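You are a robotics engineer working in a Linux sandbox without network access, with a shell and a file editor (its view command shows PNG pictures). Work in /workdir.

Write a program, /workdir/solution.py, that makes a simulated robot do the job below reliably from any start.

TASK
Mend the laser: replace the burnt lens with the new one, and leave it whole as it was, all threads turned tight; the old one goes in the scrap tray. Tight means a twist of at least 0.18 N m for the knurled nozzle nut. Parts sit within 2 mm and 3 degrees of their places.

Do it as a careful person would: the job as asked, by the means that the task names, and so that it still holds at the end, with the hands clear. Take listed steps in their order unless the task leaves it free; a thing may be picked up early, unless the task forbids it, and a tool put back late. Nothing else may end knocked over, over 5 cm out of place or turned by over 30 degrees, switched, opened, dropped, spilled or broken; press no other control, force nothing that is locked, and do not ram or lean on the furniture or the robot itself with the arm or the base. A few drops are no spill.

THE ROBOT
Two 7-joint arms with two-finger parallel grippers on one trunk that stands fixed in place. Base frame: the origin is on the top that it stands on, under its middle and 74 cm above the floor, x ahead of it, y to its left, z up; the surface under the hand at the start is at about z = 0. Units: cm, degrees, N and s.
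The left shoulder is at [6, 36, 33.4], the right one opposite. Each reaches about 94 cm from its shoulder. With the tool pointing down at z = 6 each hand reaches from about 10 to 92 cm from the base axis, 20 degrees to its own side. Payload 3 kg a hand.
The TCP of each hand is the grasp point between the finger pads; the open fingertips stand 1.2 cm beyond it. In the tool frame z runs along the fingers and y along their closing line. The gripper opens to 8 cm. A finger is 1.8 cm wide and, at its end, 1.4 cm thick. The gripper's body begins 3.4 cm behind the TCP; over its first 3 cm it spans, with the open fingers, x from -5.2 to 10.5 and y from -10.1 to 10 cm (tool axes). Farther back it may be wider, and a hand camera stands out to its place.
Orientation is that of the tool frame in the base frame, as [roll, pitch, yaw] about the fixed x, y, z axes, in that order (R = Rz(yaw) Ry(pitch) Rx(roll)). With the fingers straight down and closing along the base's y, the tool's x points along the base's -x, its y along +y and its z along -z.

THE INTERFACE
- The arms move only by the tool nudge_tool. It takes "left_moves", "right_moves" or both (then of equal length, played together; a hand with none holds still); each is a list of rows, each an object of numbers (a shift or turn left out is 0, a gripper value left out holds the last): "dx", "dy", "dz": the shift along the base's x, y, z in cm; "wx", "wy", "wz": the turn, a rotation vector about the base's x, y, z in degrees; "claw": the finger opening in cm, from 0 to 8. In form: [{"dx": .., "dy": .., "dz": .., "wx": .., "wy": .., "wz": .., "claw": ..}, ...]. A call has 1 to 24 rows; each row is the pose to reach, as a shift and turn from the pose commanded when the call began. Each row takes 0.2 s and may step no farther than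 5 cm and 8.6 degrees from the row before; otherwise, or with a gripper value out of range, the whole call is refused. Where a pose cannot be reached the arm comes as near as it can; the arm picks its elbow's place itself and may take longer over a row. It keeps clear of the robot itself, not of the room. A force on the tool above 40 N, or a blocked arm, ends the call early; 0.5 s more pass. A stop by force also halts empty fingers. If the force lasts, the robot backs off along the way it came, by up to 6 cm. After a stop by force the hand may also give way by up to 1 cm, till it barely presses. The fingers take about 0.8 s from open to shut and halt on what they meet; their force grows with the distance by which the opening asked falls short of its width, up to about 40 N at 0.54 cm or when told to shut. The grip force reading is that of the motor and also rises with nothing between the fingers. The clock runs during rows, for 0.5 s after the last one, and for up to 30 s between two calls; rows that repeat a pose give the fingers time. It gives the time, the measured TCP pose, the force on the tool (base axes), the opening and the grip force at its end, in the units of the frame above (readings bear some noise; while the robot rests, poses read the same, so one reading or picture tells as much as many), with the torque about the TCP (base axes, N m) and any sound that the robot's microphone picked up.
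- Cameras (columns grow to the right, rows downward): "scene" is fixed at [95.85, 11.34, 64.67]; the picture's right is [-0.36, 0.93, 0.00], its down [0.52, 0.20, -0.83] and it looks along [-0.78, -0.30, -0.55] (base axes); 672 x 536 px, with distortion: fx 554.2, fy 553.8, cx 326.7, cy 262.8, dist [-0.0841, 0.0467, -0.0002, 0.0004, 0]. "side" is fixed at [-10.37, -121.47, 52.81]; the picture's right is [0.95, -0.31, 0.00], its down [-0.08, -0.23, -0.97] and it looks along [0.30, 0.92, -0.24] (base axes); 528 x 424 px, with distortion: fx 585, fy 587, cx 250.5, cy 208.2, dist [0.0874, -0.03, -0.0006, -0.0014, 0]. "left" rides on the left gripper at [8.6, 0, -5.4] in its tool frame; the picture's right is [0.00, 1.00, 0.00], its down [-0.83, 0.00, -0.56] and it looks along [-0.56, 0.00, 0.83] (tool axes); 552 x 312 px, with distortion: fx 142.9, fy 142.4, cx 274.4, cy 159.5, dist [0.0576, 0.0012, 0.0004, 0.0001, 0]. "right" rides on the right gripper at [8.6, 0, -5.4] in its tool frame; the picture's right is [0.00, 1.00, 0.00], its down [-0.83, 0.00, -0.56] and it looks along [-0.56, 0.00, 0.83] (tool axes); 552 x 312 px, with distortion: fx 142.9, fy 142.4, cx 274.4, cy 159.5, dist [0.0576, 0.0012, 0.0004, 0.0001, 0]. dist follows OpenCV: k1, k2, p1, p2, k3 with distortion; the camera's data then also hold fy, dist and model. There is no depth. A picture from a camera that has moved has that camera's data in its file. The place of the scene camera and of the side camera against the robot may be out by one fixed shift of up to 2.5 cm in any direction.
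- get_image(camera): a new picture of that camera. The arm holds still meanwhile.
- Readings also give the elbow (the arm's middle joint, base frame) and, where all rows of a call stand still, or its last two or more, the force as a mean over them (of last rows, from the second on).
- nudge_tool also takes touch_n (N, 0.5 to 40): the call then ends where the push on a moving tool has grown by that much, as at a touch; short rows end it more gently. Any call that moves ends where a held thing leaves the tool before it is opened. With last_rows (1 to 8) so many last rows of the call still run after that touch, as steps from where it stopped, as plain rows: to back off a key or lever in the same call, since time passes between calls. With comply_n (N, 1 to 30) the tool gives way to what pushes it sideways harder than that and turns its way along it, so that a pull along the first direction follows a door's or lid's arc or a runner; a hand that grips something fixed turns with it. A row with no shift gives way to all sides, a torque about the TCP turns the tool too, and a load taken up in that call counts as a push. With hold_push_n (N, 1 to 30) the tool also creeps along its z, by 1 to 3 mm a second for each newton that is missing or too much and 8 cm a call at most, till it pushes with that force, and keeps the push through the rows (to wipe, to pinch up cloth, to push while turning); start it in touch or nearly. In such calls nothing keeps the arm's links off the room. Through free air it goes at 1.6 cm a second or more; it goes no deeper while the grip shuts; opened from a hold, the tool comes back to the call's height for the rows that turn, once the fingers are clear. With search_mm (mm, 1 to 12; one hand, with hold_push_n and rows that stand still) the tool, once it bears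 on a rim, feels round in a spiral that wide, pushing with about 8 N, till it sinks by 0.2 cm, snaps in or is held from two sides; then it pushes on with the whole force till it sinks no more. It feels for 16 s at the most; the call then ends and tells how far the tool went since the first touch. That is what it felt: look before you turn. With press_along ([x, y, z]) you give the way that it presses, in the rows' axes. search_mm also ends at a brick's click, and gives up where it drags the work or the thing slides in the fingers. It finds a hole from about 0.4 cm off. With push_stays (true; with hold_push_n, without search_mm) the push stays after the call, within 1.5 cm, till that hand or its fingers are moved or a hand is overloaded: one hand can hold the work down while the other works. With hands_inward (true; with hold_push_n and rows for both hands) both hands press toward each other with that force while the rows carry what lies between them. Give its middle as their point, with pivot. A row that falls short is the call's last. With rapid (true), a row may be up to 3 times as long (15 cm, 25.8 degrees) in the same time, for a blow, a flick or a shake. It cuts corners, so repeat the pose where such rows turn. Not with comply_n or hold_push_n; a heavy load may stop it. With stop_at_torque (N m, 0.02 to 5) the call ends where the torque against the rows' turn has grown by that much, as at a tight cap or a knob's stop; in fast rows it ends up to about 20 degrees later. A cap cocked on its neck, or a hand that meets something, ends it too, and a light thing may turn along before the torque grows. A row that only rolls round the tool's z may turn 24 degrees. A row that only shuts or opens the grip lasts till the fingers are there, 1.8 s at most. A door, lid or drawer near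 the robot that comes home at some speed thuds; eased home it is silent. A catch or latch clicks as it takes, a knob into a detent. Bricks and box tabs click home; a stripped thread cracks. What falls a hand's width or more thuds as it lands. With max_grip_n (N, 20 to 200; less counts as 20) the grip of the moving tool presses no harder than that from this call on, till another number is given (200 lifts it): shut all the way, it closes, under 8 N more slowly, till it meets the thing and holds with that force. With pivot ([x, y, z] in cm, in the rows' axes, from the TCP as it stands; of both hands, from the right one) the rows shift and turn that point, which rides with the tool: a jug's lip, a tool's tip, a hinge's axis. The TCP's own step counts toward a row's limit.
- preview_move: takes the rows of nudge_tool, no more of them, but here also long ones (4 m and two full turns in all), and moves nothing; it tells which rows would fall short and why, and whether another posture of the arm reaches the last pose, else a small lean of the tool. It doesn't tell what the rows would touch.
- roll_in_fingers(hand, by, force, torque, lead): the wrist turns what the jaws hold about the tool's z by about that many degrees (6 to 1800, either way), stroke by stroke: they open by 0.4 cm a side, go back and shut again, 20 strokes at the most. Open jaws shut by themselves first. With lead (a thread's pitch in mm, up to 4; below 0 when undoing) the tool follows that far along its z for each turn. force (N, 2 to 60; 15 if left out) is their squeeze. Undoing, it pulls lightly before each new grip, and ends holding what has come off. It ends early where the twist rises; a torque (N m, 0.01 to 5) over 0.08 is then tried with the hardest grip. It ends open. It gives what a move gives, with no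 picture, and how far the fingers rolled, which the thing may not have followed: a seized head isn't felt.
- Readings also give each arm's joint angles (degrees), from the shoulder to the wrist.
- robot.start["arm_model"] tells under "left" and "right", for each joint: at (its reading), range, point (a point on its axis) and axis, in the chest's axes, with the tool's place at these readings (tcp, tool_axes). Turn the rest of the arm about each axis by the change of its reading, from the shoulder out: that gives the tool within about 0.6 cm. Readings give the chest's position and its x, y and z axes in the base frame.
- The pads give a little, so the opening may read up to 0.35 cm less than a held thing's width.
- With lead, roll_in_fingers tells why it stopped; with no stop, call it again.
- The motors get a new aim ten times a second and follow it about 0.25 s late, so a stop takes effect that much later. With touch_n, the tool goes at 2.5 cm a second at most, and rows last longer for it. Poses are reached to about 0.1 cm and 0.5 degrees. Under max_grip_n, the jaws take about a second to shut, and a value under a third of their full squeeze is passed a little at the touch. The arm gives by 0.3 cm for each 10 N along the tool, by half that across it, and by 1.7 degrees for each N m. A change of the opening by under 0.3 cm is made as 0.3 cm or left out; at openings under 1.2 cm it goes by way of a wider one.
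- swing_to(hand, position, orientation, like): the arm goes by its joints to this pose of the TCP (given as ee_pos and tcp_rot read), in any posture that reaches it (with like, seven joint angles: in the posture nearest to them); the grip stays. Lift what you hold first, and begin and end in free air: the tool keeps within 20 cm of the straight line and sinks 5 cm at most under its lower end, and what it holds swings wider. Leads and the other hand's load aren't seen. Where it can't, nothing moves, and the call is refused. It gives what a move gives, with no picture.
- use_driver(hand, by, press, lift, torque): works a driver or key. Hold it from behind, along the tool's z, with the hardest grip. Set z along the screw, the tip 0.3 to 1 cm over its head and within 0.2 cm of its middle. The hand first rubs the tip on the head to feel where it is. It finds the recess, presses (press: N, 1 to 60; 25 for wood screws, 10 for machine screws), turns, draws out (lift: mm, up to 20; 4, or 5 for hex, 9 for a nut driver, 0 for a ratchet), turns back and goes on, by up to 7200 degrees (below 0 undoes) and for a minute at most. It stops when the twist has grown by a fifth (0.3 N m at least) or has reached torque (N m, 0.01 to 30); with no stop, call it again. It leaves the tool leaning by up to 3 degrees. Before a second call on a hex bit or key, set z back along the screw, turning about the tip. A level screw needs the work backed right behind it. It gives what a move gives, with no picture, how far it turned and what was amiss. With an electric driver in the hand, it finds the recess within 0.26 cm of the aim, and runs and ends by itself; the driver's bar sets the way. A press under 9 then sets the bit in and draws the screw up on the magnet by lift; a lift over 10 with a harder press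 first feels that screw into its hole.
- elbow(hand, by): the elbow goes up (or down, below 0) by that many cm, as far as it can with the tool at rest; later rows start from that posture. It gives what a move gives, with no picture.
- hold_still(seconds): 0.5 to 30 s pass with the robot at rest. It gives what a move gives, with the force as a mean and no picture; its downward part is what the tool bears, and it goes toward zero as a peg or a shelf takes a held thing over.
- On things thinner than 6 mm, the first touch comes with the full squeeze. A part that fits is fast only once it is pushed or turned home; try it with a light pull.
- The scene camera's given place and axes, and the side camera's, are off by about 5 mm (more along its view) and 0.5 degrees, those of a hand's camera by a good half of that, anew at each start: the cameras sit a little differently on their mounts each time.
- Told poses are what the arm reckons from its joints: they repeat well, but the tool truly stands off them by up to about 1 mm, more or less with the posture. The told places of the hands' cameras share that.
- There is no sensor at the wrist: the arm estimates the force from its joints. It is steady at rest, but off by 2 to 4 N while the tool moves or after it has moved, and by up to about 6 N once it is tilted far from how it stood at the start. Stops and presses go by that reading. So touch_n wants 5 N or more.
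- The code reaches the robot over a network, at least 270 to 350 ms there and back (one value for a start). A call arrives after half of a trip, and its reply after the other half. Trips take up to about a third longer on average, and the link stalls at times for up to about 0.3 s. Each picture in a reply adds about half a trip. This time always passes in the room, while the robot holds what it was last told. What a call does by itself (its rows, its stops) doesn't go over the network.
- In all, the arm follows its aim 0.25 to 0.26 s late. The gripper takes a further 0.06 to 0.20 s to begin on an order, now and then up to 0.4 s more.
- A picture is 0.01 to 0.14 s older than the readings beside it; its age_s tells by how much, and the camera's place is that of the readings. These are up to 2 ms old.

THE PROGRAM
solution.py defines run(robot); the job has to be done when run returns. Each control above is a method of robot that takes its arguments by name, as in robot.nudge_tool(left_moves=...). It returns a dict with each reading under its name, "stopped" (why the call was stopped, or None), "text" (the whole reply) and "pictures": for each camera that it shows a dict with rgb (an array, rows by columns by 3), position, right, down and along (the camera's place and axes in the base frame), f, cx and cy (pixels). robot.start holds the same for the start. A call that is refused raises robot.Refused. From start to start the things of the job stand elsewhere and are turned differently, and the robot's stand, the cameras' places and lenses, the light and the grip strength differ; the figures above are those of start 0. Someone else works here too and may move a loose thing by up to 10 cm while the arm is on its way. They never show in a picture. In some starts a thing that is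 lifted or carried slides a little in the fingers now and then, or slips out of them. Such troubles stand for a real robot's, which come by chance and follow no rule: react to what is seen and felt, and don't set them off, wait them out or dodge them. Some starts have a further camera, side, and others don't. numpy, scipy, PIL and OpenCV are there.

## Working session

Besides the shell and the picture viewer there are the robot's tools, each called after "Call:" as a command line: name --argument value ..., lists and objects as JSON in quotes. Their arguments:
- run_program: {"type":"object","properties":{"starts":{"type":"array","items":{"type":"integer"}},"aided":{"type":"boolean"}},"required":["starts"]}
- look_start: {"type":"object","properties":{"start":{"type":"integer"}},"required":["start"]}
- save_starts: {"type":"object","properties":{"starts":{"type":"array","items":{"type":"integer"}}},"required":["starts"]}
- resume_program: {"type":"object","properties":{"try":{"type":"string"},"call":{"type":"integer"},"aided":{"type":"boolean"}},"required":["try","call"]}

Start 0 reads:
clock: 0.0
left_ee_pos: [48.07, 6.78, 36.37]
left_tcp_rot: [180.0, 0.0, 180.0]
left_contact_force: [0.0, 0.0, 0.0]
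left_wrist_torque: [0.0, 0.0, 0.0]
left_grip_width: 8.0
left_gripper_force: 0.1
left_joint angles: [13.0, -7.9, 20.9, 122.3, 3.1, 65.2, 32.4]
left_elbow: [8.6, 32.4, 65.81]
right_ee_pos: [47.62, -39.26, 40.82]
right_tcp_rot: [-180.0, 0.0, -179.9]
right_contact_force: [0.0, 0.0, 0.0]
right_wrist_torque: [0.0, 0.0, 0.0]
right_grip_width: 8.0
right_gripper_force: 0.1
right_joint angles: [-2.5, -25.5, -1.7, 133.4, -0.8, 72.1, -3.9]
right_elbow: [-0.2, -35.99, 65.5]
chest position: [0.0, 0.01, 33.41]
chest axes: [[1.0, 0.0, 0.0], [0.0, 1.0, 0.0], [0.0, 0.0, 1.0]]
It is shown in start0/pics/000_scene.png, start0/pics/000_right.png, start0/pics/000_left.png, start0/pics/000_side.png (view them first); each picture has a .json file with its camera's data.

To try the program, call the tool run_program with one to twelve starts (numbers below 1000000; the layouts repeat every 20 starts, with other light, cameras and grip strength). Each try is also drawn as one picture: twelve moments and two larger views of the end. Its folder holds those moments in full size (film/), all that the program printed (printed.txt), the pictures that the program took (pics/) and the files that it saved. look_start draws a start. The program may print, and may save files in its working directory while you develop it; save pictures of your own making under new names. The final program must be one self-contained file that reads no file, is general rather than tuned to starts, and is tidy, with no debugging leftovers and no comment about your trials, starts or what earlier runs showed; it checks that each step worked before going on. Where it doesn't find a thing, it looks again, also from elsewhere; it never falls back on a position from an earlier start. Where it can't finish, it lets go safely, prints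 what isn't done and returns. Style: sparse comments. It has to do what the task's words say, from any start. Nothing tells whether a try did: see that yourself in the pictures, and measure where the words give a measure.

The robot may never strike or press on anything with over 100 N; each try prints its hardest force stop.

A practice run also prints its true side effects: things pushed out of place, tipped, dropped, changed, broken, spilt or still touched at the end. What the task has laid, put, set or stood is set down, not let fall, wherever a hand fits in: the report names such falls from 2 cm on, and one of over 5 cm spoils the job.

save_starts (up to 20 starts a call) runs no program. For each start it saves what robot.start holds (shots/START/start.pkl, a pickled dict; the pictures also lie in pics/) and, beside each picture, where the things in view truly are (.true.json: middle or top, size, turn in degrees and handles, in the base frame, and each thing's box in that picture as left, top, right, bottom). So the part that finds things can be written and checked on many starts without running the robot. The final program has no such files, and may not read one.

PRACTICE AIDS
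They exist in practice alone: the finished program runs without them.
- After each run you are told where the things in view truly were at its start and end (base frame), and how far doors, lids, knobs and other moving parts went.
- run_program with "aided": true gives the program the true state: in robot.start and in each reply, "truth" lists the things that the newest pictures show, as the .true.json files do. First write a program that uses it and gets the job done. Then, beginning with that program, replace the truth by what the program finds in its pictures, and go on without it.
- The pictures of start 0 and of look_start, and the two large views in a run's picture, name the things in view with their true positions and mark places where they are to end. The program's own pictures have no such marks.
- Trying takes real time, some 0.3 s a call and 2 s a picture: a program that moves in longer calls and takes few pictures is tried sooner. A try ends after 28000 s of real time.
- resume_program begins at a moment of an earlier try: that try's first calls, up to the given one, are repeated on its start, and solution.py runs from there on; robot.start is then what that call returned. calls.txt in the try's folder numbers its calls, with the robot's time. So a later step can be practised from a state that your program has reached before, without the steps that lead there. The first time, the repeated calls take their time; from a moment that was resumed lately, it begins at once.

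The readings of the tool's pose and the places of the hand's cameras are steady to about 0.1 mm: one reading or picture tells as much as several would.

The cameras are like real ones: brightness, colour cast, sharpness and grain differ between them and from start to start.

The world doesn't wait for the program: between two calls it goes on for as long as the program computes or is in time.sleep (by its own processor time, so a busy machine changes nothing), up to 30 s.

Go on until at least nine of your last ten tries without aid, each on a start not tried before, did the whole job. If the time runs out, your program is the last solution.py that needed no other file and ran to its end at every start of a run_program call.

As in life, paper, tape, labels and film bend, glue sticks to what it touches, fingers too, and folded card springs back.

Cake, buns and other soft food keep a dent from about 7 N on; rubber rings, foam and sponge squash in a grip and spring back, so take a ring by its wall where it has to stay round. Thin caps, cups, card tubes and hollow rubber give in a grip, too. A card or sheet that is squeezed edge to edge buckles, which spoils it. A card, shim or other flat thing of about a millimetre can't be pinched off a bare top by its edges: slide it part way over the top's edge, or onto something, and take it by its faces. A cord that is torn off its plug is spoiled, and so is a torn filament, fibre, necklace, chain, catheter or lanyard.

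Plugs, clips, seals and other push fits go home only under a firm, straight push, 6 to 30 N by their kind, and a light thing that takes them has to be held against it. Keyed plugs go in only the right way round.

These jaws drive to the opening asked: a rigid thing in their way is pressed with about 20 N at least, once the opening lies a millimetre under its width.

```bash
cd /workdir; ls -laR . | head -60; cat start0/pics/*.json
```

```text
.:
total 16
drwxr-xr-x  4 agent agent 4096 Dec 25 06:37 .
drwxr-xr-x 22 root  root  4096 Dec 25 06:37 ..
drwxr-xr-x  2 agent agent 4096 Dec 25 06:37 pics
drwxr-xr-x  3 agent agent 4096 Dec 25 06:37 start0

./pics:
total 8
drwxr-xr-x 2 agent agent 4096 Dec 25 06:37 .
drwxr-xr-x 4 agent agent 4096 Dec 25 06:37 ..

./start0:
total 12
drwxr-xr-x 3 agent agent 4096 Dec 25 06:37 .
drwxr-xr-x 4 agent agent 4096 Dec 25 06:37 ..
drwxr-xr-x 2 agent agent 4096 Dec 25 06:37 pics

./start0/pics:
total 1232
drwxr-xr-x 2 agent agent   4096 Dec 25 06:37 .
drwxr-xr-x 3 agent agent   4096 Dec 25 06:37 ..
-rw-r--r-- 1 agent agent    268 Jan  1  1970 000_left.json
-rw-r--r-- 1 agent agent 258374 Jan  1  1970 000_left.png
-rw-r--r-- 1 agent agent    270 Jan  1  1970 000_right.json
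-rw-r--r-- 1 agent agent 233423 Jan  1  1970 000_right.png
-rw-r--r-- 1 agent agent    272 Jan  1  1970 000_scene.json
-rw-r--r-- 1 agent agent 448899 Jan  1  1970 000_scene.png
-rw-r--r-- 1 agent agent    276 Jan  1  1970 000_side.json
-rw-r--r-- 1 agent agent 288253 Jan  1  1970 000_side.png
{"position": [39.54, 6.87, 41.77], "right": [-0.0012, 1.0, 0.0008], "down": [0.8278, 0.0006, 0.5609], "along": [0.5609, 0.0013, -0.8278], "f": 142.9, "cx": 274.4, "cy": 159.5, "fy": 142.4, "dist": [0.0576, 0.0012, 0.0004, 0.0001, 0], "model": "radial", "age_s": 0.098}{"position": [39.05, -39.24, 46.25], "right": [-0.0026, 1.0, 0.0004], "down": [0.8271, 0.0019, 0.5621], "along": [0.5621, 0.0018, -0.8271], "f": 142.9, "cx": 274.4, "cy": 159.5, "fy": 142.4, "dist": [0.0576, 0.0012, 0.0004, 0.0001, 0], "model": "radial", "age_s": 0.128}{"position": [95.85, 11.34, 64.67], "right": [-0.3571, 0.9341, 0.0], "down": [0.517, 0.1976, -0.8329], "along": [-0.778, -0.2974, -0.5535], "f": 554.2, "cx": 326.7, "cy": 262.8, "fy": 553.8, "dist": [-0.0841, 0.0467, -0.0002, 0.0004, 0], "model": "radial", "age_s": 0.104}{"position": [-10.37, -121.47, 52.81], "right": [0.9499, -0.3125, 0.0], "down": [-0.0757, -0.2302, -0.9702], "along": [0.3032, 0.9216, -0.2424], "f": 585.0, "cx": 250.5, "cy": 208.2, "fy": 587.0, "dist": [0.0874, -0.03, -0.0006, -0.0014, 0], "model": "radial", "age_s": 0.111}
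```

View /workdir/start0/pics/000_scene.png

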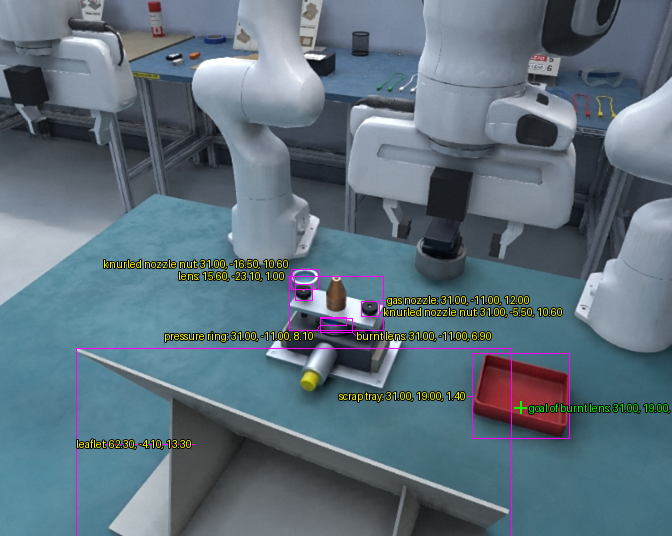

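View /workdir/start0/pics/000_right.png

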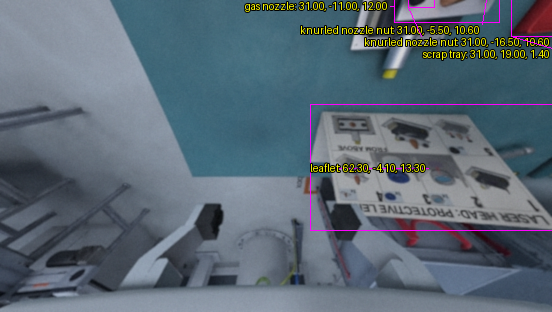

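View /workdir/start0/pics/000_left.png

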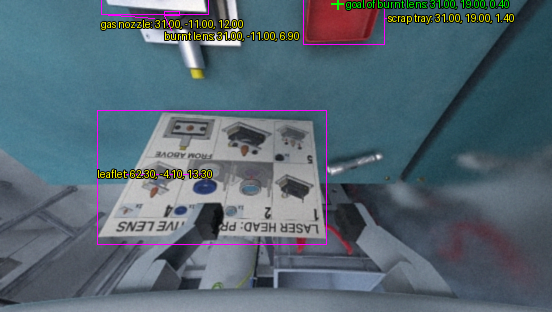

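View /workdir/start0/pics/000_side.png

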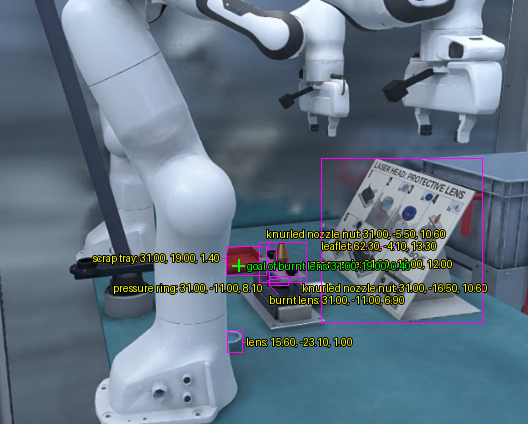

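Call:
save_starts --starts '[0,1,2,3,4,5,6,7,8,9,10,11,12,13,14,15,16,17,18,19]'

```text
shots/0: start.pkl, pics/000_scene.true.json, pics/000_right.true.json, pics/000_left.true.json, pics/000_side.true.json
shots/1: start.pkl, pics/000_scene.true.json, pics/000_right.true.json, pics/000_left.true.json, pics/000_side.true.json
shots/2: start.pkl, pics/000_scene.true.json, pics/000_right.true.json, pics/000_left.true.json, pics/000_side.true.json
shots/3: start.pkl, pics/000_scene.true.json, pics/000_right.true.json, pics/000_left.true.json, pics/000_side.true.json
shots/4: start.pkl, pics/000_scene.true.json, pics/000_right.true.json, pics/000_left.true.json, pics/000_side.true.json
shots/5: start.pkl, pics/000_scene.true.json, pics/000_right.true.json, pics/000_left.true.json, pics/000_side.true.json
shots/6: start.pkl, pics/000_scene.true.json, pics/000_right.true.json, pics/000_left.true.json, pics/000_side.true.json
shots/7: start.pkl, pics/000_scene.true.json, pics/000_right.true.json, pics/000_left.true.json, pics/000_side.true.json
shots/8: start.pkl, pics/000_scene.true.json, pics/000_right.true.json, pics/000_left.true.json, pics/000_side.true.json
shots/9: start.pkl, pics/000_scene.true.json, pics/000_right.true.json, pics/000_left.true.json, pics/000_side.true.json
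shots/10: start.pkl, pics/000_scene.true.json, pics/000_right.true.json, pics/000_left.true.json, pics/000_side.true.json
shots/11: start.pkl, pics/000_scene.true.json, pics/000_right.true.json, pics/000_left.true.json, pics/000_side.true.json
shots/12: start.pkl, pics/000_scene.true.json, pics/000_right.true.json, pics/000_left.true.json, pics/000_side.true.json
shots/13: start.pkl, pics/000_scene.true.json, pics/000_right.true.json, pics/000_left.true.json, pics/000_side.true.json
shots/14: start.pkl, pics/000_scene.true.json, pics/000_right.true.json, pics/000_left.true.json, pics/000_side.true.json
shots/15: start.pkl, pics/000_scene.true.json, pics/000_right.true.json, pics/000_left.true.json, pics/000_side.true.json
shots/16: start.pkl, pics/000_scene.true.json, pics/000_right.true.json, pics/000_left.true.json, pics/000_side.true.json
shots/17: start.pkl, pics/000_scene.true.json, pics/000_right.true.json, pics/000_left.true.json, pics/000_side.true.json
shots/18: start.pkl, pics/000_scene.true.json, pics/000_right.true.json, pics/000_left.true.json, pics/000_side.true.json
shots/19: start.pkl, pics/000_scene.true.json, pics/000_right.true.json, pics/000_left.true.json, pics/000_side.true.json
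```

```bash
cd /workdir; ls -R shots | head -40; nproc; free -g; python3 -c "import cv2,scipy,numpy,sys;print(cv2.__version__,scipy.__version__,numpy.__version__,sys.version)"; pip list 2>/dev/null
```

```text
shots:
0
1
10
11
12
13
14
15
16
17
18
19
2
3
4
5
6
7
8
9

shots/0:
pics
start.pkl

shots/0/pics:
000_left.json
000_left.png
000_left.true.json
000_right.json
000_right.png
000_right.true.json
000_scene.json
000_scene.png
000_scene.true.json
000_side.json
000_side.png
000_side.true.json

2
               total        used        free      shared  buff/cache   available
Mem:               3           0           3           0           0           3
Swap:              0           0           0
4.12.0 1.16.1 2.3.5 3.13.15 (main, Aug  5 2026, 12:25:43) [GCC 15.3.0]
```

```bash
cd /workdir; cat shots/0/pics/000_scene.true.json; echo; python3 -c "
import pickle
d=pickle.load(open('shots/0/start.pkl','rb'))
for k,v in d.items():
    if k=='pictures':
        for c,p in v.items(): print(c,{a:(b if a!='rgb' else b.shape) for a,b in p.items()})
    else: print(k,repr(v))
"
```

```text
{"time_s": 0.0, "things": [{"name": "lens", "centre": [15.6, -23.1, 1.0], "size": [5.2, 5.2, 1.9], "yaw": -178.0, "tilt": 0, "foot_top_z": [0.0, 1.9], "box": [291, 269, 318, 289]}, {"name": "pressure ring", "centre": [31.0, -11.0, 8.1], "size": [5.2, 5.2, 1.7], "yaw": -90.0, "tilt": 0, "foot_top_z": [7.3, 9.0], "box": [320, 317, 346, 325]}, {"name": "gas nozzle", "centre": [31.0, -11.0, 12.0], "size": [13.8, 5.4, 6.0], "yaw": -90.0, "tilt": 0, "foot_top_z": [9.0, 15.0], "box": [289, 276, 383, 330]}, {"name": "knurled nozzle nut", "centre": [31.0, -5.5, 10.6], "size": [2.6, 2.6, 1.6], "yaw": -90.0, "tilt": 0, "foot_top_z": [9.8, 11.4], "box": [361, 301, 379, 316]}, {"name": "knurled nozzle nut",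 "centre": [31.0, -16.5, 10.6], "size": [2.6, 2.6, 1.6], "yaw": -90.0, "tilt": 0, "foot_top_z": [9.8, 11.4], "box": [295, 284, 312, 300]}, {"name": "burnt lens", "centre": [31.0, -11.0, 6.9], "size": [5.2, 5.2, 1.9], "yaw": -90.0, "tilt": 0, "foot_top_z": [6.0, 7.9], "box": [320, 318, 352, 332]}, {"name": "scrap tray", "top": [31.0, 19.0, 0.4], "size": [12.0, 10.0], "yaw": -90.0}, {"name": "leaflet", "centre": [62.3, -4.1, 13.3], "size": [42.0, 19.3, 26.5], "yaw": -93.0, "tilt": 0, "foot_top_z": [0.0, 26.5], "box": [76, 348, 511, 544]}, {"name": "scrap tray", "centre": [31.0, 19.0, 1.4], "size": [13.0, 11.0, 2.8], "yaw": -90.0, "tilt": 0, "foot_top_z": [0.0, 2.8], "box": [472, 353, 569, 438]}]}
stopped None
text 'clock: 0.0\nleft_ee_pos: [48.07, 6.78, 36.37]\nleft_tcp_rot: [180.0, 0.0, 180.0]\nleft_contact_force: [0.0, 0.0, 0.0]\nleft_wrist_torque: [0.0, 0.0, 0.0]\nleft_grip_width: 8.0\nleft_gripper_force: 0.1\nleft_joint angles: [13.0, -7.9, 20.9, 122.3, 3.1, 65.2, 32.4]\nleft_elbow: [8.6, 32.4, 65.81]\nright_ee_pos: [47.62, -39.26, 40.82]\nright_tcp_rot: [-180.0, 0.0, -179.9]\nright_contact_force: [0.0, 0.0, 0.0]\nright_wrist_torque: [0.0, 0.0, 0.0]\nright_grip_width: 8.0\nright_gripper_force: 0.1\nright_joint angles: [-2.5, -25.5, -1.7, 133.4, -0.8, 72.1, -3.9]\nright_elbow: [-0.2, -35.99, 65.5]\nchest position: [0.0, 0.01, 33.41]\nchest axes: [[1.0, 0.0, 0.0], [0.0, 1.0, 0.0], [0.0, 0.0, 1.0]]'
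clock 0.0
left_ee_pos [48.07, 6.78, 36.37]
left_tcp_rot [180.0, 0.0, 180.0]
left_contact_force [0.0, 0.0, 0.0]
left_wrist_torque [0.0, 0.0, 0.0]
left_grip_width 8.0
left_gripper_force 0.1
left_joint angles [13.0, -7.9, 20.9, 122.3, 3.1, 65.2, 32.4]
left_elbow [8.6, 32.4, 65.81]
right_ee_pos [47.62, -39.26, 40.82]
right_tcp_rot [-180.0, 0.0, -179.9]
right_contact_force [0.0, 0.0, 0.0]
right_wrist_torque [0.0, 0.0, 0.0]
right_grip_width 8.0
right_gripper_force 0.1
right_joint angles [-2.5, -25.5, -1.7, 133.4, -0.8, 72.1, -3.9]
right_elbow [-0.2, -35.99, 65.5]
chest position [0.0, 0.01, 33.41]
chest axes [[1.0, 0.0, 0.0], [0.0, 1.0, 0.0], [0.0, 0.0, 1.0]]
scene {'position': array([95.85, 11.34, 64.67]), 'right': array([-0.3571,  0.9341,  0.    ]), 'down': array([ 0.517 ,  0.1976, -0.8329]), 'along': array([-0.778 , -0.2974, -0.5535]), 'f': 554.2, 'cx': 326.7, 'cy': 262.8, 'fy': 553.8, 'dist': array([-0.0841,  0.0467, -0.0002,  0.0004,  0.    ]), 'model': 'radial', 'age_s': 0.104, 'rgb': (536, 672, 3)}
right {'position': array([ 39.05, -39.24,  46.25]), 'right': array([-2.6e-03,  1.0e+00,  4.0e-04]), 'down': array([0.8271, 0.0019, 0.5621]), 'along': array([ 0.5621,  0.0018, -0.8271]), 'f': 142.9, 'cx': 274.4, 'cy': 159.5, 'fy': 142.4, 'dist': array([0.0576, 0.0012, 0.0004, 0.0001, 0.    ]), 'model': 'radial', 'age_s': 0.128, 'rgb': (312, 552, 3)}
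left {'position': array([39.54,  6.87, 41.77]), 'right': array([-1.2e-03,  1.0e+00,  8.0e-04]), 'down': array([8.278e-01, 6.000e-04, 5.609e-01]), 'along': array([ 0.5609,  0.0013, -0.8278]), 'f': 142.9, 'cx': 274.4, 'cy': 159.5, 'fy': 142.4, 'dist': array([0.0576, 0.0012, 0.0004, 0.0001, 0.    ]), 'model': 'radial', 'age_s': 0.098, 'rgb': (312, 552, 3)}
side {'position': array([ -10.37, -121.47,   52.81]), 'right': array([ 0.9499, -0.3125,  0.    ]), 'down': array([-0.0757, -0.2302, -0.9702]), 'along': array([ 0.3032,  0.9216, -0.2424]), 'f': 585.0, 'cx': 250.5, 'cy': 208.2, 'fy': 587.0, 'dist': array([ 0.0874, -0.03  , -0.0006, -0.0014,  0.    ]), 'model': 'radial', 'age_s': 0.111, 'rgb': (424, 528, 3)}
arm_model {'left': {'at': [12.97, -7.89, 20.91, 122.29, 3.09, 65.17, 32.44], 'range': [[-164.0, 164.0], [-99.0, 99.0], [-164.0, 164.0], [6.0, 174.0], [-164.0, 164.0], [-33.0, 179.0], [-209.0, 119.0]], 'point': [[6.0, 36.0, 0.0], [6.0, 36.0, 0.0], [1.77, 36.97, 31.3], [8.55, 32.39, 32.36], [40.65, 11.49, 23.68], [40.65, 11.49, 23.68], [48.08, 6.79, 12.97]], 'axis': [[0.0, 0.0, -1.0], [0.2245, 0.9745, 0.0], [0.1338, -0.0308, -0.9905], [0.5542, 0.831, 0.049], [-0.766, 0.486, 0.4207], [0.5358, 0.8443, 0.0001], [0.0007, -0.0006, 1.0]], 'slides': [False, False, False, False, False, False, False], 'tcp': [48.07, 6.79, 2.97], 'tool_axes': [[-1.0, -0.0006, 0.0007], [-0.0006, 1.0, 0.0006], [-0.0007, 0.0006, -1.0]]}, 'right': {'at': [-2.5, -25.49, -1.69, 133.38, -0.75, 72.07, -3.92], 'range': [[-164.0, 164.0], [-99.0, 99.0], [-164.0, 164.0], [6.0, 174.0], [-164.0, 164.0], [-33.0, 179.0], [-209.0, 119.0]], 'point': [[6.0, -36.0, 0.0], [6.0, -36.0, 0.0], [-7.59, -35.41, 28.53], [-0.16, -35.97, 32.08], [38.82, -38.67, 28.13], [38.82, -38.67, 28.13], [47.61, -39.25, 17.43]], 'axis': [[0.0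, 0.0, 1.0], [0.0436, 0.999, 0.0], [-0.43, 0.0188, 0.9026], [0.0702, 0.9975, 0.0127], [0.9496, -0.0629, -0.3073], [0.0661, 0.9978, 0.0002], [0.0007, 0.0001, -1.0]], 'slides': [False, False, False, False, False, False, False], 'tcp': [47.62, -39.25, 7.43], 'tool_axes': [[-1.0, -0.0023, -0.0007], [-0.0023, 1.0, 0.0001], [0.0007, 0.0001, -1.0]]}}
```

```bash
cd /workdir; cat > tab.py <<'E'
import json,pickle,glob
for s in range(20):
    d=pickle.load(open(f'shots/{s}/start.pkl','rb'))
    T={}
    for f in glob.glob(f'shots/{s}/pics/*.true.json'):
        for t in json.load(open(f))['things']:
            k=(t['name'],tuple(t.get('centre',t.get('top'))))
            T[k]=t
    print('==',s,list(d['pictures']),d['left_ee_pos'],d['right_ee_pos'],d['left_tcp_rot'],d['right_tcp_rot'], d['pictures']['scene']['position'], d['arm_model']['left']['point'][0], d['chest position'])
    for k,t in sorted(T.items()):
        print('   ',k,t['size'],t['yaw'],t.get('tilt'),t.get('foot_top_z'))
E
python3 tab.py
```

```text
== 0 ['scene', 'right', 'left', 'side'] [48.07, 6.78, 36.37] [47.62, -39.26, 40.82] [180.0, 0.0, 180.0] [-180.0, 0.0, -179.9] [95.85 11.34 64.67] [6.0, 36.0, 0.0] [0.0, 0.01, 33.41]
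    ('burnt lens', (31.0, -11.0, 6.9)) [5.2, 5.2, 1.9] -90.0 0 [6.0, 7.9]
    ('gas nozzle', (31.0, -11.0, 12.0)) [13.8, 5.4, 6.0] -90.0 0 [9.0, 15.0]
    ('knurled nozzle nut', (31.0, -16.5, 10.6)) [2.6, 2.6, 1.6] -90.0 0 [9.8, 11.4]
    ('knurled nozzle nut', (31.0, -5.5, 10.6)) [2.6, 2.6, 1.6] -90.0 0 [9.8, 11.4]
    ('leaflet', (62.3, -4.1, 13.3)) [42.0, 19.3, 26.5] -93.0 0 [0.0, 26.5]
    ('lens', (15.6, -23.1, 1.0)) [5.2, 5.2, 1.9] -178.0 0 [0.0, 1.9]
    ('pressure ring', (31.0, -11.0, 8.1)) [5.2, 5.2, 1.7] -90.0 0 [7.3, 9.0]
    ('scrap tray', (31.0, 19.0, 0.4)) [12.0, 10.0] -90.0 None None
    ('scrap tray', (31.0, 19.0, 1.4)) [13.0, 11.0, 2.8] -90.0 0 [0.0, 2.8]
== 1 ['scene', 'right', 'left', 'side'] [67.57, 13.66, 40.5] [48.66, -33.05, 40.51] [-180.0, -0.1, 180.0] [180.0, 0.0, -180.0] [ 71.63 -83.62  38.42] [6.0, 36.0, 0.0] [-0.01, -0.01, 33.39]
    ('burnt lens', (26.0, -6.0, 6.9)) [5.2, 5.2, 1.9] -90.0 0 [6.0, 7.9]
    ('gas nozzle', (26.0, -6.0, 12.0)) [13.8, 5.4, 6.0] -90.0 0 [9.0, 15.0]
    ('knurled nozzle nut', (26.0, -11.5, 10.6)) [2.6, 2.6, 1.6] -90.0 0 [9.8, 11.4]
    ('knurled nozzle nut', (26.0, -0.5, 10.6)) [2.6, 2.6, 1.6] -90.0 0 [9.8, 11.4]
    ('leaflet', (56.1, -13.8, 13.3)) [42.0, 19.3, 26.5] -74.0 0 [0.0, 26.5]
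    ('lens', (24.2, -30.3, 1.0)) [5.2, 5.2, 1.9] 108.0 0 [0.0, 1.9]
    ('pressure ring', (26.0, -6.0, 8.1)) [5.2, 5.2, 1.7] -90.0 0 [7.3, 9.0]
== 2 ['scene', 'right', 'left', 'side'] [51.11, 15.48, 42.6] [56.04, -36.92, 35.68] [180.0, 0.0, -180.0] [-180.0, 0.0, -179.9] [98.63 22.41 68.52] [6.0, 36.0, 0.0] [0.01, -0.01, 33.4]
    ('burnt lens', (26.0, -6.0, 6.9)) [5.2, 5.2, 1.9] -90.0 0 [6.0, 7.9]
    ('gas nozzle', (26.0, -6.0, 12.0)) [13.8, 5.4, 6.0] -90.0 0 [9.0, 15.0]
    ('knurled nozzle nut', (26.0, -11.5, 10.6)) [2.6, 2.6, 1.6] -90.0 0 [9.8, 11.4]
    ('knurled nozzle nut', (26.0, -0.5, 10.6)) [2.6, 2.6, 1.6] -90.0 0 [9.8, 11.4]
    ('leaflet', (56.7, -4.0, 13.3)) [42.0, 19.3, 26.5] -106.0 0 [0.0, 26.5]
    ('lens', (29.9, -28.3, 1.0)) [5.2, 5.2, 1.9] -42.0 0 [0.0, 1.9]
    ('pressure ring', (26.0, -6.0, 8.1)) [5.2, 5.2, 1.7] -90.0 0 [7.3, 9.0]
    ('scrap tray', (26.0, 24.0, 0.4)) [12.0, 10.0] -90.0 None None
== 3 ['scene', 'right', 'left', 'side'] [58.01, 12.76, 36.01] [48.36, -28.28, 34.37] [179.9, 0.0, 179.9] [180.0, 0.0, -180.0] [-68.94 -60.08  58.35] [6.0, 36.0, 0.0] [-0.01, -0.01, 33.4]
    ('burnt lens', (26.0, -6.0, 6.9)) [5.2, 5.2, 1.9] -90.0 0 [6.0, 7.9]
    ('gas nozzle', (26.0, -6.0, 12.0)) [13.8, 5.4, 6.0] -90.0 0 [9.0, 15.0]
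    ('knurled nozzle nut', (26.0, -11.5, 10.6)) [2.6, 2.6, 1.6] -90.0 0 [9.8, 11.4]
    ('knurled nozzle nut', (26.0, -0.5, 10.6)) [2.6, 2.6, 1.6] -90.0 0 [9.8, 11.4]
    ('leaflet', (55.4, -10.3, 13.3)) [42.0, 19.3, 26.5] -106.0 0 [0.0, 26.5]
    ('lens', (14.4, -8.7, 1.0)) [5.2, 5.2, 1.9] 91.0 0 [0.0, 1.9]
    ('pressure ring', (26.0, -6.0, 8.1)) [5.2, 5.2, 1.7] -90.0 0 [7.3, 9.0]
    ('scrap tray', (26.0, 24.0, 0.4)) [12.0, 10.0] -90.0 None None
    ('torch', (63.0, 38.0, 2.2)) [16.7, 4.4, 4.4] -70.0 0 [0.0, 4.4]
== 4 ['scene', 'right', 'left', 'side'] [51.71, -0.75, 42.28] [46.96, -44.4, 36.9] [-180.0, 0.0, 180.0] [-179.9, 0.0, -179.9] [119.37 -16.36  93.38] [6.0, 36.0, 0.0] [-0.01, -0.0, 33.39]
    ('burnt lens', (21.0, -11.0, 6.9)) [5.2, 5.2, 1.9] -90.0 0 [6.0, 7.9]
    ('gas nozzle', (21.0, -11.0, 12.0)) [13.8, 5.4, 6.0] -90.0 0 [9.0, 15.0]
    ('knurled nozzle nut', (21.0, -16.5, 10.6)) [2.6, 2.6, 1.6] -90.0 0 [9.8, 11.4]
    ('knurled nozzle nut', (21.0, -5.5, 10.6)) [2.6, 2.6, 1.6] -90.0 0 [9.8, 11.4]
    ('leaflet', (52.7, 0.3, 13.3)) [42.0, 19.3, 26.5] -102.0 0 [0.0, 26.5]
    ('lens', (4.7, -20.3, 1.0)) [5.2, 5.2, 1.9] 161.0 0 [0.0, 1.9]
    ('pressure ring', (21.0, -11.0, 8.1)) [5.2, 5.2, 1.7] -90.0 0 [7.3, 9.0]
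    ('scrap tray', (21.0, 19.0, 0.4)) [12.0, 10.0] -90.0 None None
== 5 ['scene', 'right', 'left', 'side'] [59.22, 21.72, 37.37] [53.79, -20.6, 38.12] [180.0, 0.0, -180.0] [180.0, 0.0, -180.0] [ -8.82 -24.88  86.93] [6.0, 36.0, 0.0] [0.01, -0.0, 33.39]
    ('burnt lens', (26.0, -1.0, 6.9)) [5.2, 5.2, 1.9] -90.0 0 [6.0, 7.9]
    ('gas nozzle', (26.0, -1.0, 12.0)) [13.8, 5.4, 6.0] -90.0 0 [9.0, 15.0]
    ('knurled nozzle nut', (26.0, -6.5, 10.6)) [2.6, 2.6, 1.6] -90.0 0 [9.8, 11.4]
    ('knurled nozzle nut', (26.0, 4.5, 10.6)) [2.6, 2.6, 1.6] -90.0 0 [9.8, 11.4]
    ('leaflet', (55.1, -5.6, 13.3)) [42.0, 19.3, 26.5] -100.0 0 [0.0, 26.5]
    ('lens', (26.5, -20.1, 1.0)) [5.2, 5.2, 1.9] 138.0 0 [0.0, 1.9]
    ('pressure ring', (26.0, -1.0, 8.1)) [5.2, 5.2, 1.7] -90.0 0 [7.3, 9.0]
    ('scrap tray', (26.0, 29.0, 0.4)) [12.0, 10.0] -90.0 None None
    ('torch', (63.0, 43.0, 2.2)) [16.7, 4.4, 4.4] -70.0 0 [0.0, 4.4]
== 6 ['scene', 'right', 'left', 'side'] [59.75, 13.78, 40.69] [52.42, -46.01, 38.42] [180.0, 0.0, 179.9] [180.0, 0.1, -180.0] [ 77.41 -81.18  41.5 ] [6.0, 36.0, 0.0] [-0.01, -0.0, 33.4]
    ('burnt lens', (31.0, -11.0, 6.9)) [5.2, 5.2, 1.9] -90.0 0 [6.0, 7.9]
    ('gas nozzle', (31.0, -11.0, 12.0)) [13.8, 5.4, 6.0] -90.0 0 [9.0, 15.0]
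    ('knurled nozzle nut', (31.0, -16.5, 10.6)) [2.6, 2.6, 1.6] -90.0 0 [9.8, 11.4]
    ('knurled nozzle nut', (31.0, -5.5, 10.6)) [2.6, 2.6, 1.6] -90.0 0 [9.8, 11.4]
    ('leaflet', (57.0, -10.6, 13.3)) [42.0, 19.3, 26.5] -97.0 0 [0.0, 26.5]
    ('lens', (14.9, -9.1, 1.0)) [5.2, 5.2, 1.9] 19.0 0 [0.0, 1.9]
    ('pressure ring', (31.0, -11.0, 8.1)) [5.2, 5.2, 1.7] -90.0 0 [7.3, 9.0]
    ('scrap tray', (31.0, 19.0, 0.4)) [12.0, 10.0] -90.0 None None
    ('torch', (68.0, 33.0, 2.2)) [16.7, 4.4, 4.4] -70.0 0 [0.0, 4.4]
== 7 ['scene', 'right', 'left', 'side'] [55.85, 19.08, 35.38] [60.66, -20.91, 33.73] [180.0, 0.0, 180.0] [-180.0, 0.0, -180.0] [ 80.54 -14.01  86.21] [6.0, 36.0, 0.0] [0.0, -0.0, 33.39]
    ('burnt lens', (31.0, -1.0, 6.9)) [5.2, 5.2, 1.9] -90.0 0 [6.0, 7.9]
    ('gas nozzle', (31.0, -1.0, 12.0)) [13.8, 5.4, 6.0] -90.0 0 [9.0, 15.0]
    ('knurled nozzle nut', (31.0, -6.5, 10.6)) [2.6, 2.6, 1.6] -90.0 0 [9.8, 11.4]
    ('knurled nozzle nut', (31.0, 4.5, 10.6)) [2.6, 2.6, 1.6] -90.0 0 [9.8, 11.4]
    ('leaflet', (56.2, -1.1, 13.3)) [42.0, 19.3, 26.5] -81.0 0 [0.0, 26.5]
    ('lens', (21.5, -19.0, 1.0)) [5.2, 5.2, 1.9] -141.0 0 [0.0, 1.9]
    ('pressure ring', (31.0, -1.0, 8.1)) [5.2, 5.2, 1.7] -90.0 0 [7.3, 9.0]
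    ('scrap tray', (31.0, 29.0, 0.4)) [12.0, 10.0] -90.0 None None
    ('scrap tray', (31.0, 29.0, 1.4)) [13.0, 11.0, 2.8] -90.0 0 [0.0, 2.8]
    ('torch', (68.0, 43.0, 2.2)) [16.7, 4.4, 4.4] -70.0 0 [0.0, 4.4]
== 8 ['scene', 'right', 'left', 'side'] [47.55, 25.59, 38.81] [56.85, -9.08, 36.46] [179.9, 0.0, 180.0] [180.0, 0.0, -180.0] [ -3.66 -27.13  85.7 ] [6.0, 36.0, 0.0] [-0.0, -0.0, 33.41]
    ('burnt lens', (31.0, 4.0, 6.9)) [5.2, 5.2, 1.9] -90.0 0 [6.0, 7.9]
    ('gas nozzle', (31.0, 4.0, 12.0)) [13.8, 5.4, 6.0] -90.0 0 [9.0, 15.0]
    ('knurled nozzle nut', (31.0, -1.5, 10.6)) [2.6, 2.6, 1.6] -90.0 0 [9.8, 11.4]
    ('knurled nozzle nut', (31.0, 9.5, 10.6)) [2.6, 2.6, 1.6] -90.0 0 [9.8, 11.4]
    ('leaflet', (53.8, 4.0, 13.3)) [42.0, 19.3, 26.5] -84.0 0 [0.0, 26.5]
    ('lens', (23.0, -11.5, 1.0)) [5.2, 5.2, 1.9] -13.0 0 [0.0, 1.9]
    ('pressure ring', (31.0, 4.0, 8.1)) [5.2, 5.2, 1.7] -90.0 0 [7.3, 9.0]
    ('scrap tray', (31.0, 34.0, 0.4)) [12.0, 10.0] -90.0 None None
    ('scrap tray', (31.0, 34.0, 1.4)) [13.0, 11.0, 2.8] -90.0 0 [0.0, 2.8]
== 9 ['scene', 'right', 'left', 'side'] [62.68, 19.16, 32.53] [43.89, -29.19, 37.26] [180.0, -0.1, 180.0] [180.0, 0.0, -180.0] [ 86.12 -32.09  70.67] [6.0, 36.0, 0.0] [0.0, 0.01, 33.4]
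    ('burnt lens', (26.0, -6.0, 6.9)) [5.2, 5.2, 1.9] -90.0 0 [6.0, 7.9]
    ('gas nozzle', (26.0, -6.0, 12.0)) [13.8, 5.4, 6.0] -90.0 0 [9.0, 15.0]
    ('knurled nozzle nut', (26.0, -11.5, 10.6)) [2.6, 2.6, 1.6] -90.0 0 [9.8, 11.4]
    ('knurled nozzle nut', (26.0, -0.5, 10.6)) [2.6, 2.6, 1.6] -90.0 0 [9.8, 11.4]
    ('leaflet', (53.1, 4.9, 13.3)) [42.0, 19.3, 26.5] -86.0 0 [0.0, 26.5]
    ('lens', (35.2, -19.2, 1.0)) [5.2, 5.2, 1.9] -6.0 0 [0.0, 1.9]
    ('pressure ring', (26.0, -6.0, 8.1)) [5.2, 5.2, 1.7] -90.0 0 [7.3, 9.0]
    ('scrap tray', (26.0, 24.0, 0.4)) [12.0, 10.0] -90.0 None None
    ('torch', (63.0, 38.0, 2.2)) [16.7, 4.4, 4.4] -70.0 0 [0.0, 4.4]
== 10 ['scene', 'right', 'left', 'side'] [50.1, 19.04, 36.34] [61.67, -31.51, 37.0] [180.0, 0.1, -179.9] [180.0, 0.0, 180.0] [107.35  19.93  66.14] [6.0, 36.0, 0.0] [-0.0, -0.01, 33.4]
    ('burnt lens', (31.0, -1.0, 6.9)) [5.2, 5.2, 1.9] -90.0 0 [6.0, 7.9]
    ('gas nozzle', (31.0, -1.0, 12.0)) [13.8, 5.4, 6.0] -90.0 0 [9.0, 15.0]
    ('knurled nozzle nut', (31.0, -6.5, 10.6)) [2.6, 2.6, 1.6] -90.0 0 [9.8, 11.4]
    ('knurled nozzle nut', (31.0, 4.5, 10.6)) [2.6, 2.6, 1.6] -90.0 0 [9.8, 11.4]
    ('leaflet', (62.7, -13.4, 13.3)) [42.0, 19.3, 26.5] -96.0 0 [0.0, 26.5]
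    ('lens', (29.7, -19.2, 1.0)) [5.2, 5.2, 1.9] 51.0 0 [0.0, 1.9]
    ('pressure ring', (31.0, -1.0, 8.1)) [5.2, 5.2, 1.7] -90.0 0 [7.3, 9.0]
    ('scrap tray', (31.0, 29.0, 0.4)) [12.0, 10.0] -90.0 None None
    ('scrap tray', (31.0, 29.0, 1.4)) [13.0, 11.0, 2.8] -90.0 0 [0.0, 2.8]
== 11 ['scene', 'right', 'left', 'side'] [57.8, 10.74, 38.29] [47.97, -35.48, 42.52] [180.0, 0.0, -180.0] [180.0, 0.0, -179.9] [ 23.46 -74.1   72.02] [6.0, 36.0, 0.0] [0.0, -0.0, 33.39]
    ('burnt lens', (31.0, -6.0, 6.9)) [5.2, 5.2, 1.9] -90.0 0 [6.0, 7.9]
    ('gas nozzle', (31.0, -6.0, 12.0)) [13.8, 5.4, 6.0] -90.0 0 [9.0, 15.0]
    ('knurled nozzle nut', (31.0, -11.5, 10.6)) [2.6, 2.6, 1.6] -90.0 0 [9.8, 11.4]
    ('knurled nozzle nut', (31.0, -0.5, 10.6)) [2.6, 2.6, 1.6] -90.0 0 [9.8, 11.4]
    ('leaflet', (61.6, -6.1, 13.3)) [42.0, 19.3, 26.5] -73.0 0 [0.0, 26.5]
    ('lens', (22.3, -29.3, 1.0)) [5.2, 5.2, 1.9] -81.0 0 [0.0, 1.9]
    ('pressure ring', (31.0, -6.0, 8.1)) [5.2, 5.2, 1.7] -90.0 0 [7.3, 9.0]
    ('scrap tray', (31.0, 24.0, 0.4)) [12.0, 10.0] -90.0 None None
== 12 ['scene', 'right', 'left', 'side'] [62.35, 17.79, 36.72] [46.24, -27.58, 43.14] [-180.0, 0.0, -180.0] [180.0, 0.0, 180.0] [-8.81 -0.46 86.46] [6.0, 36.0, 0.0] [-0.01, 0.01, 33.41]
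    ('burnt lens', (31.0, -11.0, 6.9)) [5.2, 5.2, 1.9] -90.0 0 [6.0, 7.9]
    ('gas nozzle', (31.0, -11.0, 12.0)) [13.8, 5.4, 6.0] -90.0 0 [9.0, 15.0]
    ('knurled nozzle nut', (31.0, -16.5, 10.6)) [2.6, 2.6, 1.6] -90.0 0 [9.8, 11.4]
    ('knurled nozzle nut', (31.0, -5.5, 10.6)) [2.6, 2.6, 1.6] -90.0 0 [9.8, 11.4]
    ('leaflet', (55.9, -4.2, 13.3)) [42.0, 19.3, 26.5] -89.0 0 [0.0, 26.5]
    ('lens', (20.7, -4.7, 1.0)) [5.2, 5.2, 1.9] 71.0 0 [0.0, 1.9]
    ('pressure ring', (31.0, -11.0, 8.1)) [5.2, 5.2, 1.7] -90.0 0 [7.3, 9.0]
    ('scrap tray', (31.0, 19.0, 0.4)) [12.0, 10.0] -90.0 None None
    ('torch', (68.0, 33.0, 2.2)) [16.7, 4.4, 4.4] -70.0 0 [0.0, 4.4]
== 13 ['scene', 'right', 'left', 'side'] [47.59, 33.95, 37.88] [54.82, -8.98, 40.82] [180.0, 0.0, -180.0] [-180.0, 0.0, 179.9] [-33.28 -24.73  74.94] [6.0, 36.0, 0.0] [-0.0, -0.01, 33.39]
    ('burnt lens', (26.0, 4.0, 6.9)) [5.2, 5.2, 1.9] -90.0 0 [6.0, 7.9]
    ('gas nozzle', (26.0, 4.0, 12.0)) [13.8, 5.4, 6.0] -90.0 0 [9.0, 15.0]
    ('knurled nozzle nut', (26.0, -1.5, 10.6)) [2.6, 2.6, 1.6] -90.0 0 [9.8, 11.4]
    ('knurled nozzle nut', (26.0, 9.5, 10.6)) [2.6, 2.6, 1.6] -90.0 0 [9.8, 11.4]
    ('leaflet', (58.2, -5.2, 13.3)) [42.0, 19.3, 26.5] -101.0 0 [0.0, 26.5]
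    ('lens', (14.1, -0.5, 1.0)) [5.2, 5.2, 1.9] -116.0 0 [0.0, 1.9]
    ('pressure ring', (26.0, 4.0, 8.1)) [5.2, 5.2, 1.7] -90.0 0 [7.3, 9.0]
    ('scrap tray', (26.0, 34.0, 0.4)) [12.0, 10.0] -90.0 None None
    ('scrap tray', (26.0, 34.0, 1.4)) [13.0, 11.0, 2.8] -90.0 0 [0.0, 2.8]
    ('torch', (63.0, 48.0, 2.2)) [16.7, 4.4, 4.4] -70.0 0 [0.0, 4.4]
== 14 ['scene', 'right', 'left', 'side'] [48.24, 5.27, 39.21] [48.2, -34.62, 43.17] [-180.0, 0.0, 180.0] [180.0, 0.1, -180.0] [-7.77 -1.54 87.44] [6.0, 36.0, 0.0] [-0.01, 0.01, 33.4]
    ('burnt lens', (26.0, -6.0, 6.9)) [5.2, 5.2, 1.9] -90.0 0 [6.0, 7.9]
    ('gas nozzle', (26.0, -6.0, 12.0)) [13.8, 5.4, 6.0] -90.0 0 [9.0, 15.0]
    ('knurled nozzle nut', (26.0, -11.5, 10.6)) [2.6, 2.6, 1.6] -90.0 0 [9.8, 11.4]
    ('knurled nozzle nut', (26.0, -0.5, 10.6)) [2.6, 2.6, 1.6] -90.0 0 [9.8, 11.4]
    ('leaflet', (52.9, -8.8, 13.3)) [42.0, 19.3, 26.5] -104.0 0 [0.0, 26.5]
    ('lens', (27.1, -30.4, 1.0)) [5.2, 5.2, 1.9] 5.0 0 [0.0, 1.9]
    ('pressure ring', (26.0, -6.0, 8.1)) [5.2, 5.2, 1.7] -90.0 0 [7.3, 9.0]
    ('scrap tray', (26.0, 24.0, 0.4)) [12.0, 10.0] -90.0 None None
== 15 ['scene', 'right', 'left', 'side'] [59.79, 13.78, 41.32] [60.72, -33.73, 34.49] [-180.0, -0.1, 180.0] [-180.0, 0.0, -180.0] [-31.06  44.72  75.15] [6.0, 36.0, 0.0] [-0.02, 0.01, 33.41]
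    ('burnt lens', (31.0, -6.0, 6.9)) [5.2, 5.2, 1.9] -90.0 0 [6.0, 7.9]
    ('gas nozzle', (31.0, -6.0, 12.0)) [13.8, 5.4, 6.0] -90.0 0 [9.0, 15.0]
    ('knurled nozzle nut', (31.0, -11.5, 10.6)) [2.6, 2.6, 1.6] -90.0 0 [9.8, 11.4]
    ('knurled nozzle nut', (31.0, -0.5, 10.6)) [2.6, 2.6, 1.6] -90.0 0 [9.8, 11.4]
    ('leaflet', (55.0, -4.5, 13.3)) [42.0, 19.3, 26.5] -85.0 0 [0.0, 26.5]
    ('lens', (15.8, -24.2, 1.0)) [5.2, 5.2, 1.9] 79.0 0 [0.0, 1.9]
    ('pressure ring', (31.0, -6.0, 8.1)) [5.2, 5.2, 1.7] -90.0 0 [7.3, 9.0]
    ('scrap tray', (31.0, 24.0, 0.4)) [12.0, 10.0] -90.0 None None
== 16 ['scene', 'right', 'left', 'side'] [48.32, 4.19, 36.9] [46.81, -36.37, 41.65] [-180.0, 0.0, 180.0] [-180.0, 0.1, 180.0] [ 80.4  -67.99  35.99] [6.0, 36.0, 0.0] [0.0, -0.02, 33.41]
    ('burnt lens', (31.0, -11.0, 6.9)) [5.2, 5.2, 1.9] -90.0 0 [6.0, 7.9]
    ('gas nozzle', (31.0, -11.0, 12.0)) [13.8, 5.4, 6.0] -90.0 0 [9.0, 15.0]
    ('knurled nozzle nut', (31.0, -16.5, 10.6)) [2.6, 2.6, 1.6] -90.0 0 [9.8, 11.4]
    ('knurled nozzle nut', (31.0, -5.5, 10.6)) [2.6, 2.6, 1.6] -90.0 0 [9.8, 11.4]
    ('leaflet', (54.4, -11.4, 13.3)) [42.0, 19.3, 26.5] -79.0 0 [0.0, 26.5]
    ('lens', (21.0, -24.6, 1.0)) [5.2, 5.2, 1.9] -130.0 0 [0.0, 1.9]
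    ('pressure ring', (31.0, -11.0, 8.1)) [5.2, 5.2, 1.7] -90.0 0 [7.3, 9.0]
    ('scrap tray', (31.0, 19.0, 0.4)) [12.0, 10.0] -90.0 None None
    ('scrap tray', (31.0, 19.0, 1.4)) [13.0, 11.0, 2.8] -90.0 0 [0.0, 2.8]
== 17 ['scene', 'right', 'left', 'side'] [60.59, 23.61, 38.33] [59.18, -24.14, 37.35] [-180.0, 0.0, 180.0] [179.8, 0.1, -179.9] [ 70.15 -70.98  36.16] [6.0, 36.0, 0.0] [0.0, 0.01, 33.41]
    ('burnt lens', (26.0, -1.0, 6.9)) [5.2, 5.2, 1.9] -90.0 0 [6.0, 7.9]
    ('gas nozzle', (26.0, -1.0, 12.0)) [13.8, 5.4, 6.0] -90.0 0 [9.0, 15.0]
    ('knurled nozzle nut', (26.0, -6.5, 10.6)) [2.6, 2.6, 1.6] -90.0 0 [9.8, 11.4]
    ('knurled nozzle nut', (26.0, 4.5, 10.6)) [2.6, 2.6, 1.6] -90.0 0 [9.8, 11.4]
    ('leaflet', (48.6, -4.3, 13.3)) [42.0, 19.3, 26.5] -71.0 0 [0.0, 26.5]
    ('lens', (18.3, -18.7, 1.0)) [5.2, 5.2, 1.9] -42.0 0 [0.0, 1.9]
    ('pressure ring', (26.0, -1.0, 8.1)) [5.2, 5.2, 1.7] -90.0 0 [7.3, 9.0]
    ('torch', (63.0, 43.0, 2.2)) [16.7, 4.4, 4.4] -70.0 0 [0.0, 4.4]
== 18 ['scene', 'right', 'left', 'side'] [56.88, 8.46, 33.92] [48.22, -33.78, 42.6] [-180.0, 0.0, 180.0] [180.0, 0.0, 179.9] [ -3.66 -99.89  85.78] [6.0, 36.0, 0.0] [0.02, -0.0, 33.39]
    ('burnt lens', (31.0, -11.0, 6.9)) [5.2, 5.2, 1.9] -90.0 0 [6.0, 7.9]
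    ('gas nozzle', (31.0, -11.0, 12.0)) [13.8, 5.4, 6.0] -90.0 0 [9.0, 15.0]
    ('knurled nozzle nut', (31.0, -16.5, 10.6)) [2.6, 2.6, 1.6] -90.0 0 [9.8, 11.4]
    ('knurled nozzle nut', (31.0, -5.5, 10.6)) [2.6, 2.6, 1.6] -90.0 0 [9.8, 11.4]
    ('leaflet', (61.2, -13.7, 13.3)) [42.0, 19.3, 26.5] -92.0 0 [0.0, 26.5]
    ('lens', (22.0, -19.9, 1.0)) [5.2, 5.2, 1.9] 33.0 0 [0.0, 1.9]
    ('pressure ring', (31.0, -11.0, 8.1)) [5.2, 5.2, 1.7] -90.0 0 [7.3, 9.0]
    ('scrap tray', (31.0, 19.0, 0.4)) [12.0, 10.0] -90.0 None None
    ('scrap tray', (31.0, 19.0, 1.4)) [13.0, 11.0, 2.8] -90.0 0 [0.0, 2.8]
    ('torch', (68.0, 33.0, 2.2)) [16.7, 4.4, 4.4] -70.0 0 [0.0, 4.4]
== 19 ['scene', 'right', 'left', 'side'] [47.2, 22.7, 34.78] [50.58, -22.28, 38.96] [179.9, 0.0, 179.8] [180.0, -0.1, -180.0] [100.86  -3.68  59.45] [6.0, 36.0, 0.0] [-0.01, -0.01, 33.42]
    ('burnt lens', (31.0, -1.0, 6.9)) [5.2, 5.2, 1.9] -90.0 0 [6.0, 7.9]
    ('gas nozzle', (31.0, -1.0, 12.0)) [13.8, 5.4, 6.0] -90.0 0 [9.0, 15.0]
    ('knurled nozzle nut', (31.0, -6.5, 10.6)) [2.6, 2.6, 1.6] -90.0 0 [9.8, 11.4]
    ('knurled nozzle nut', (31.0, 4.5, 10.6)) [2.6, 2.6, 1.6] -90.0 0 [9.8, 11.4]
    ('leaflet', (65.0, -2.4, 13.3)) [42.0, 19.3, 26.5] -93.0 0 [0.0, 26.5]
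    ('lens', (38.5, -22.5, 1.0)) [5.2, 5.2, 1.9] 180.0 0 [0.0, 1.9]
    ('pressure ring', (31.0, -1.0, 8.1)) [5.2, 5.2, 1.7] -90.0 0 [7.3, 9.0]
    ('scrap tray', (31.0, 29.0, 0.4)) [12.0, 10.0] -90.0 None None
    ('scrap tray', (31.0, 29.0, 1.4)) [13.0, 11.0, 2.8] -90.0 0 [0.0, 2.8]
    ('torch', (68.0, 43.0, 2.2)) [16.7, 4.4, 4.4] -70.0 0 [0.0, 4.4]
```

```bash
cd /workdir; mkdir -p v; python3 -c "
import pickle,cv2,numpy as np
ims=[pickle.load(open(f'shots/{s}/start.pkl','rb'))['pictures']['scene']['rgb'] for s in range(20)]
print([i.shape for i in ims])
for k in range(0,20,4):
    a=[cv2.resize(i,(672,536)) for i in ims[k:k+4]]
    cv2.imwrite(f'v/sc{k}.png',np.vstack([np.hstack(a[:2]),np.hstack(a[2:])])[:,:,::-1])
"
```

```text
[(536, 672, 3), (536, 672, 3), (536, 672, 3), (536, 672, 3), (536, 672, 3), (536, 672, 3), (536, 672, 3), (536, 672, 3), (536, 672, 3), (536, 672, 3), (536, 672, 3), (536, 672, 3), (536, 672, 3), (536, 672, 3), (536, 672, 3), (536, 672, 3), (536, 672, 3), (536, 672, 3), (536, 672, 3), (536, 672, 3)]
```

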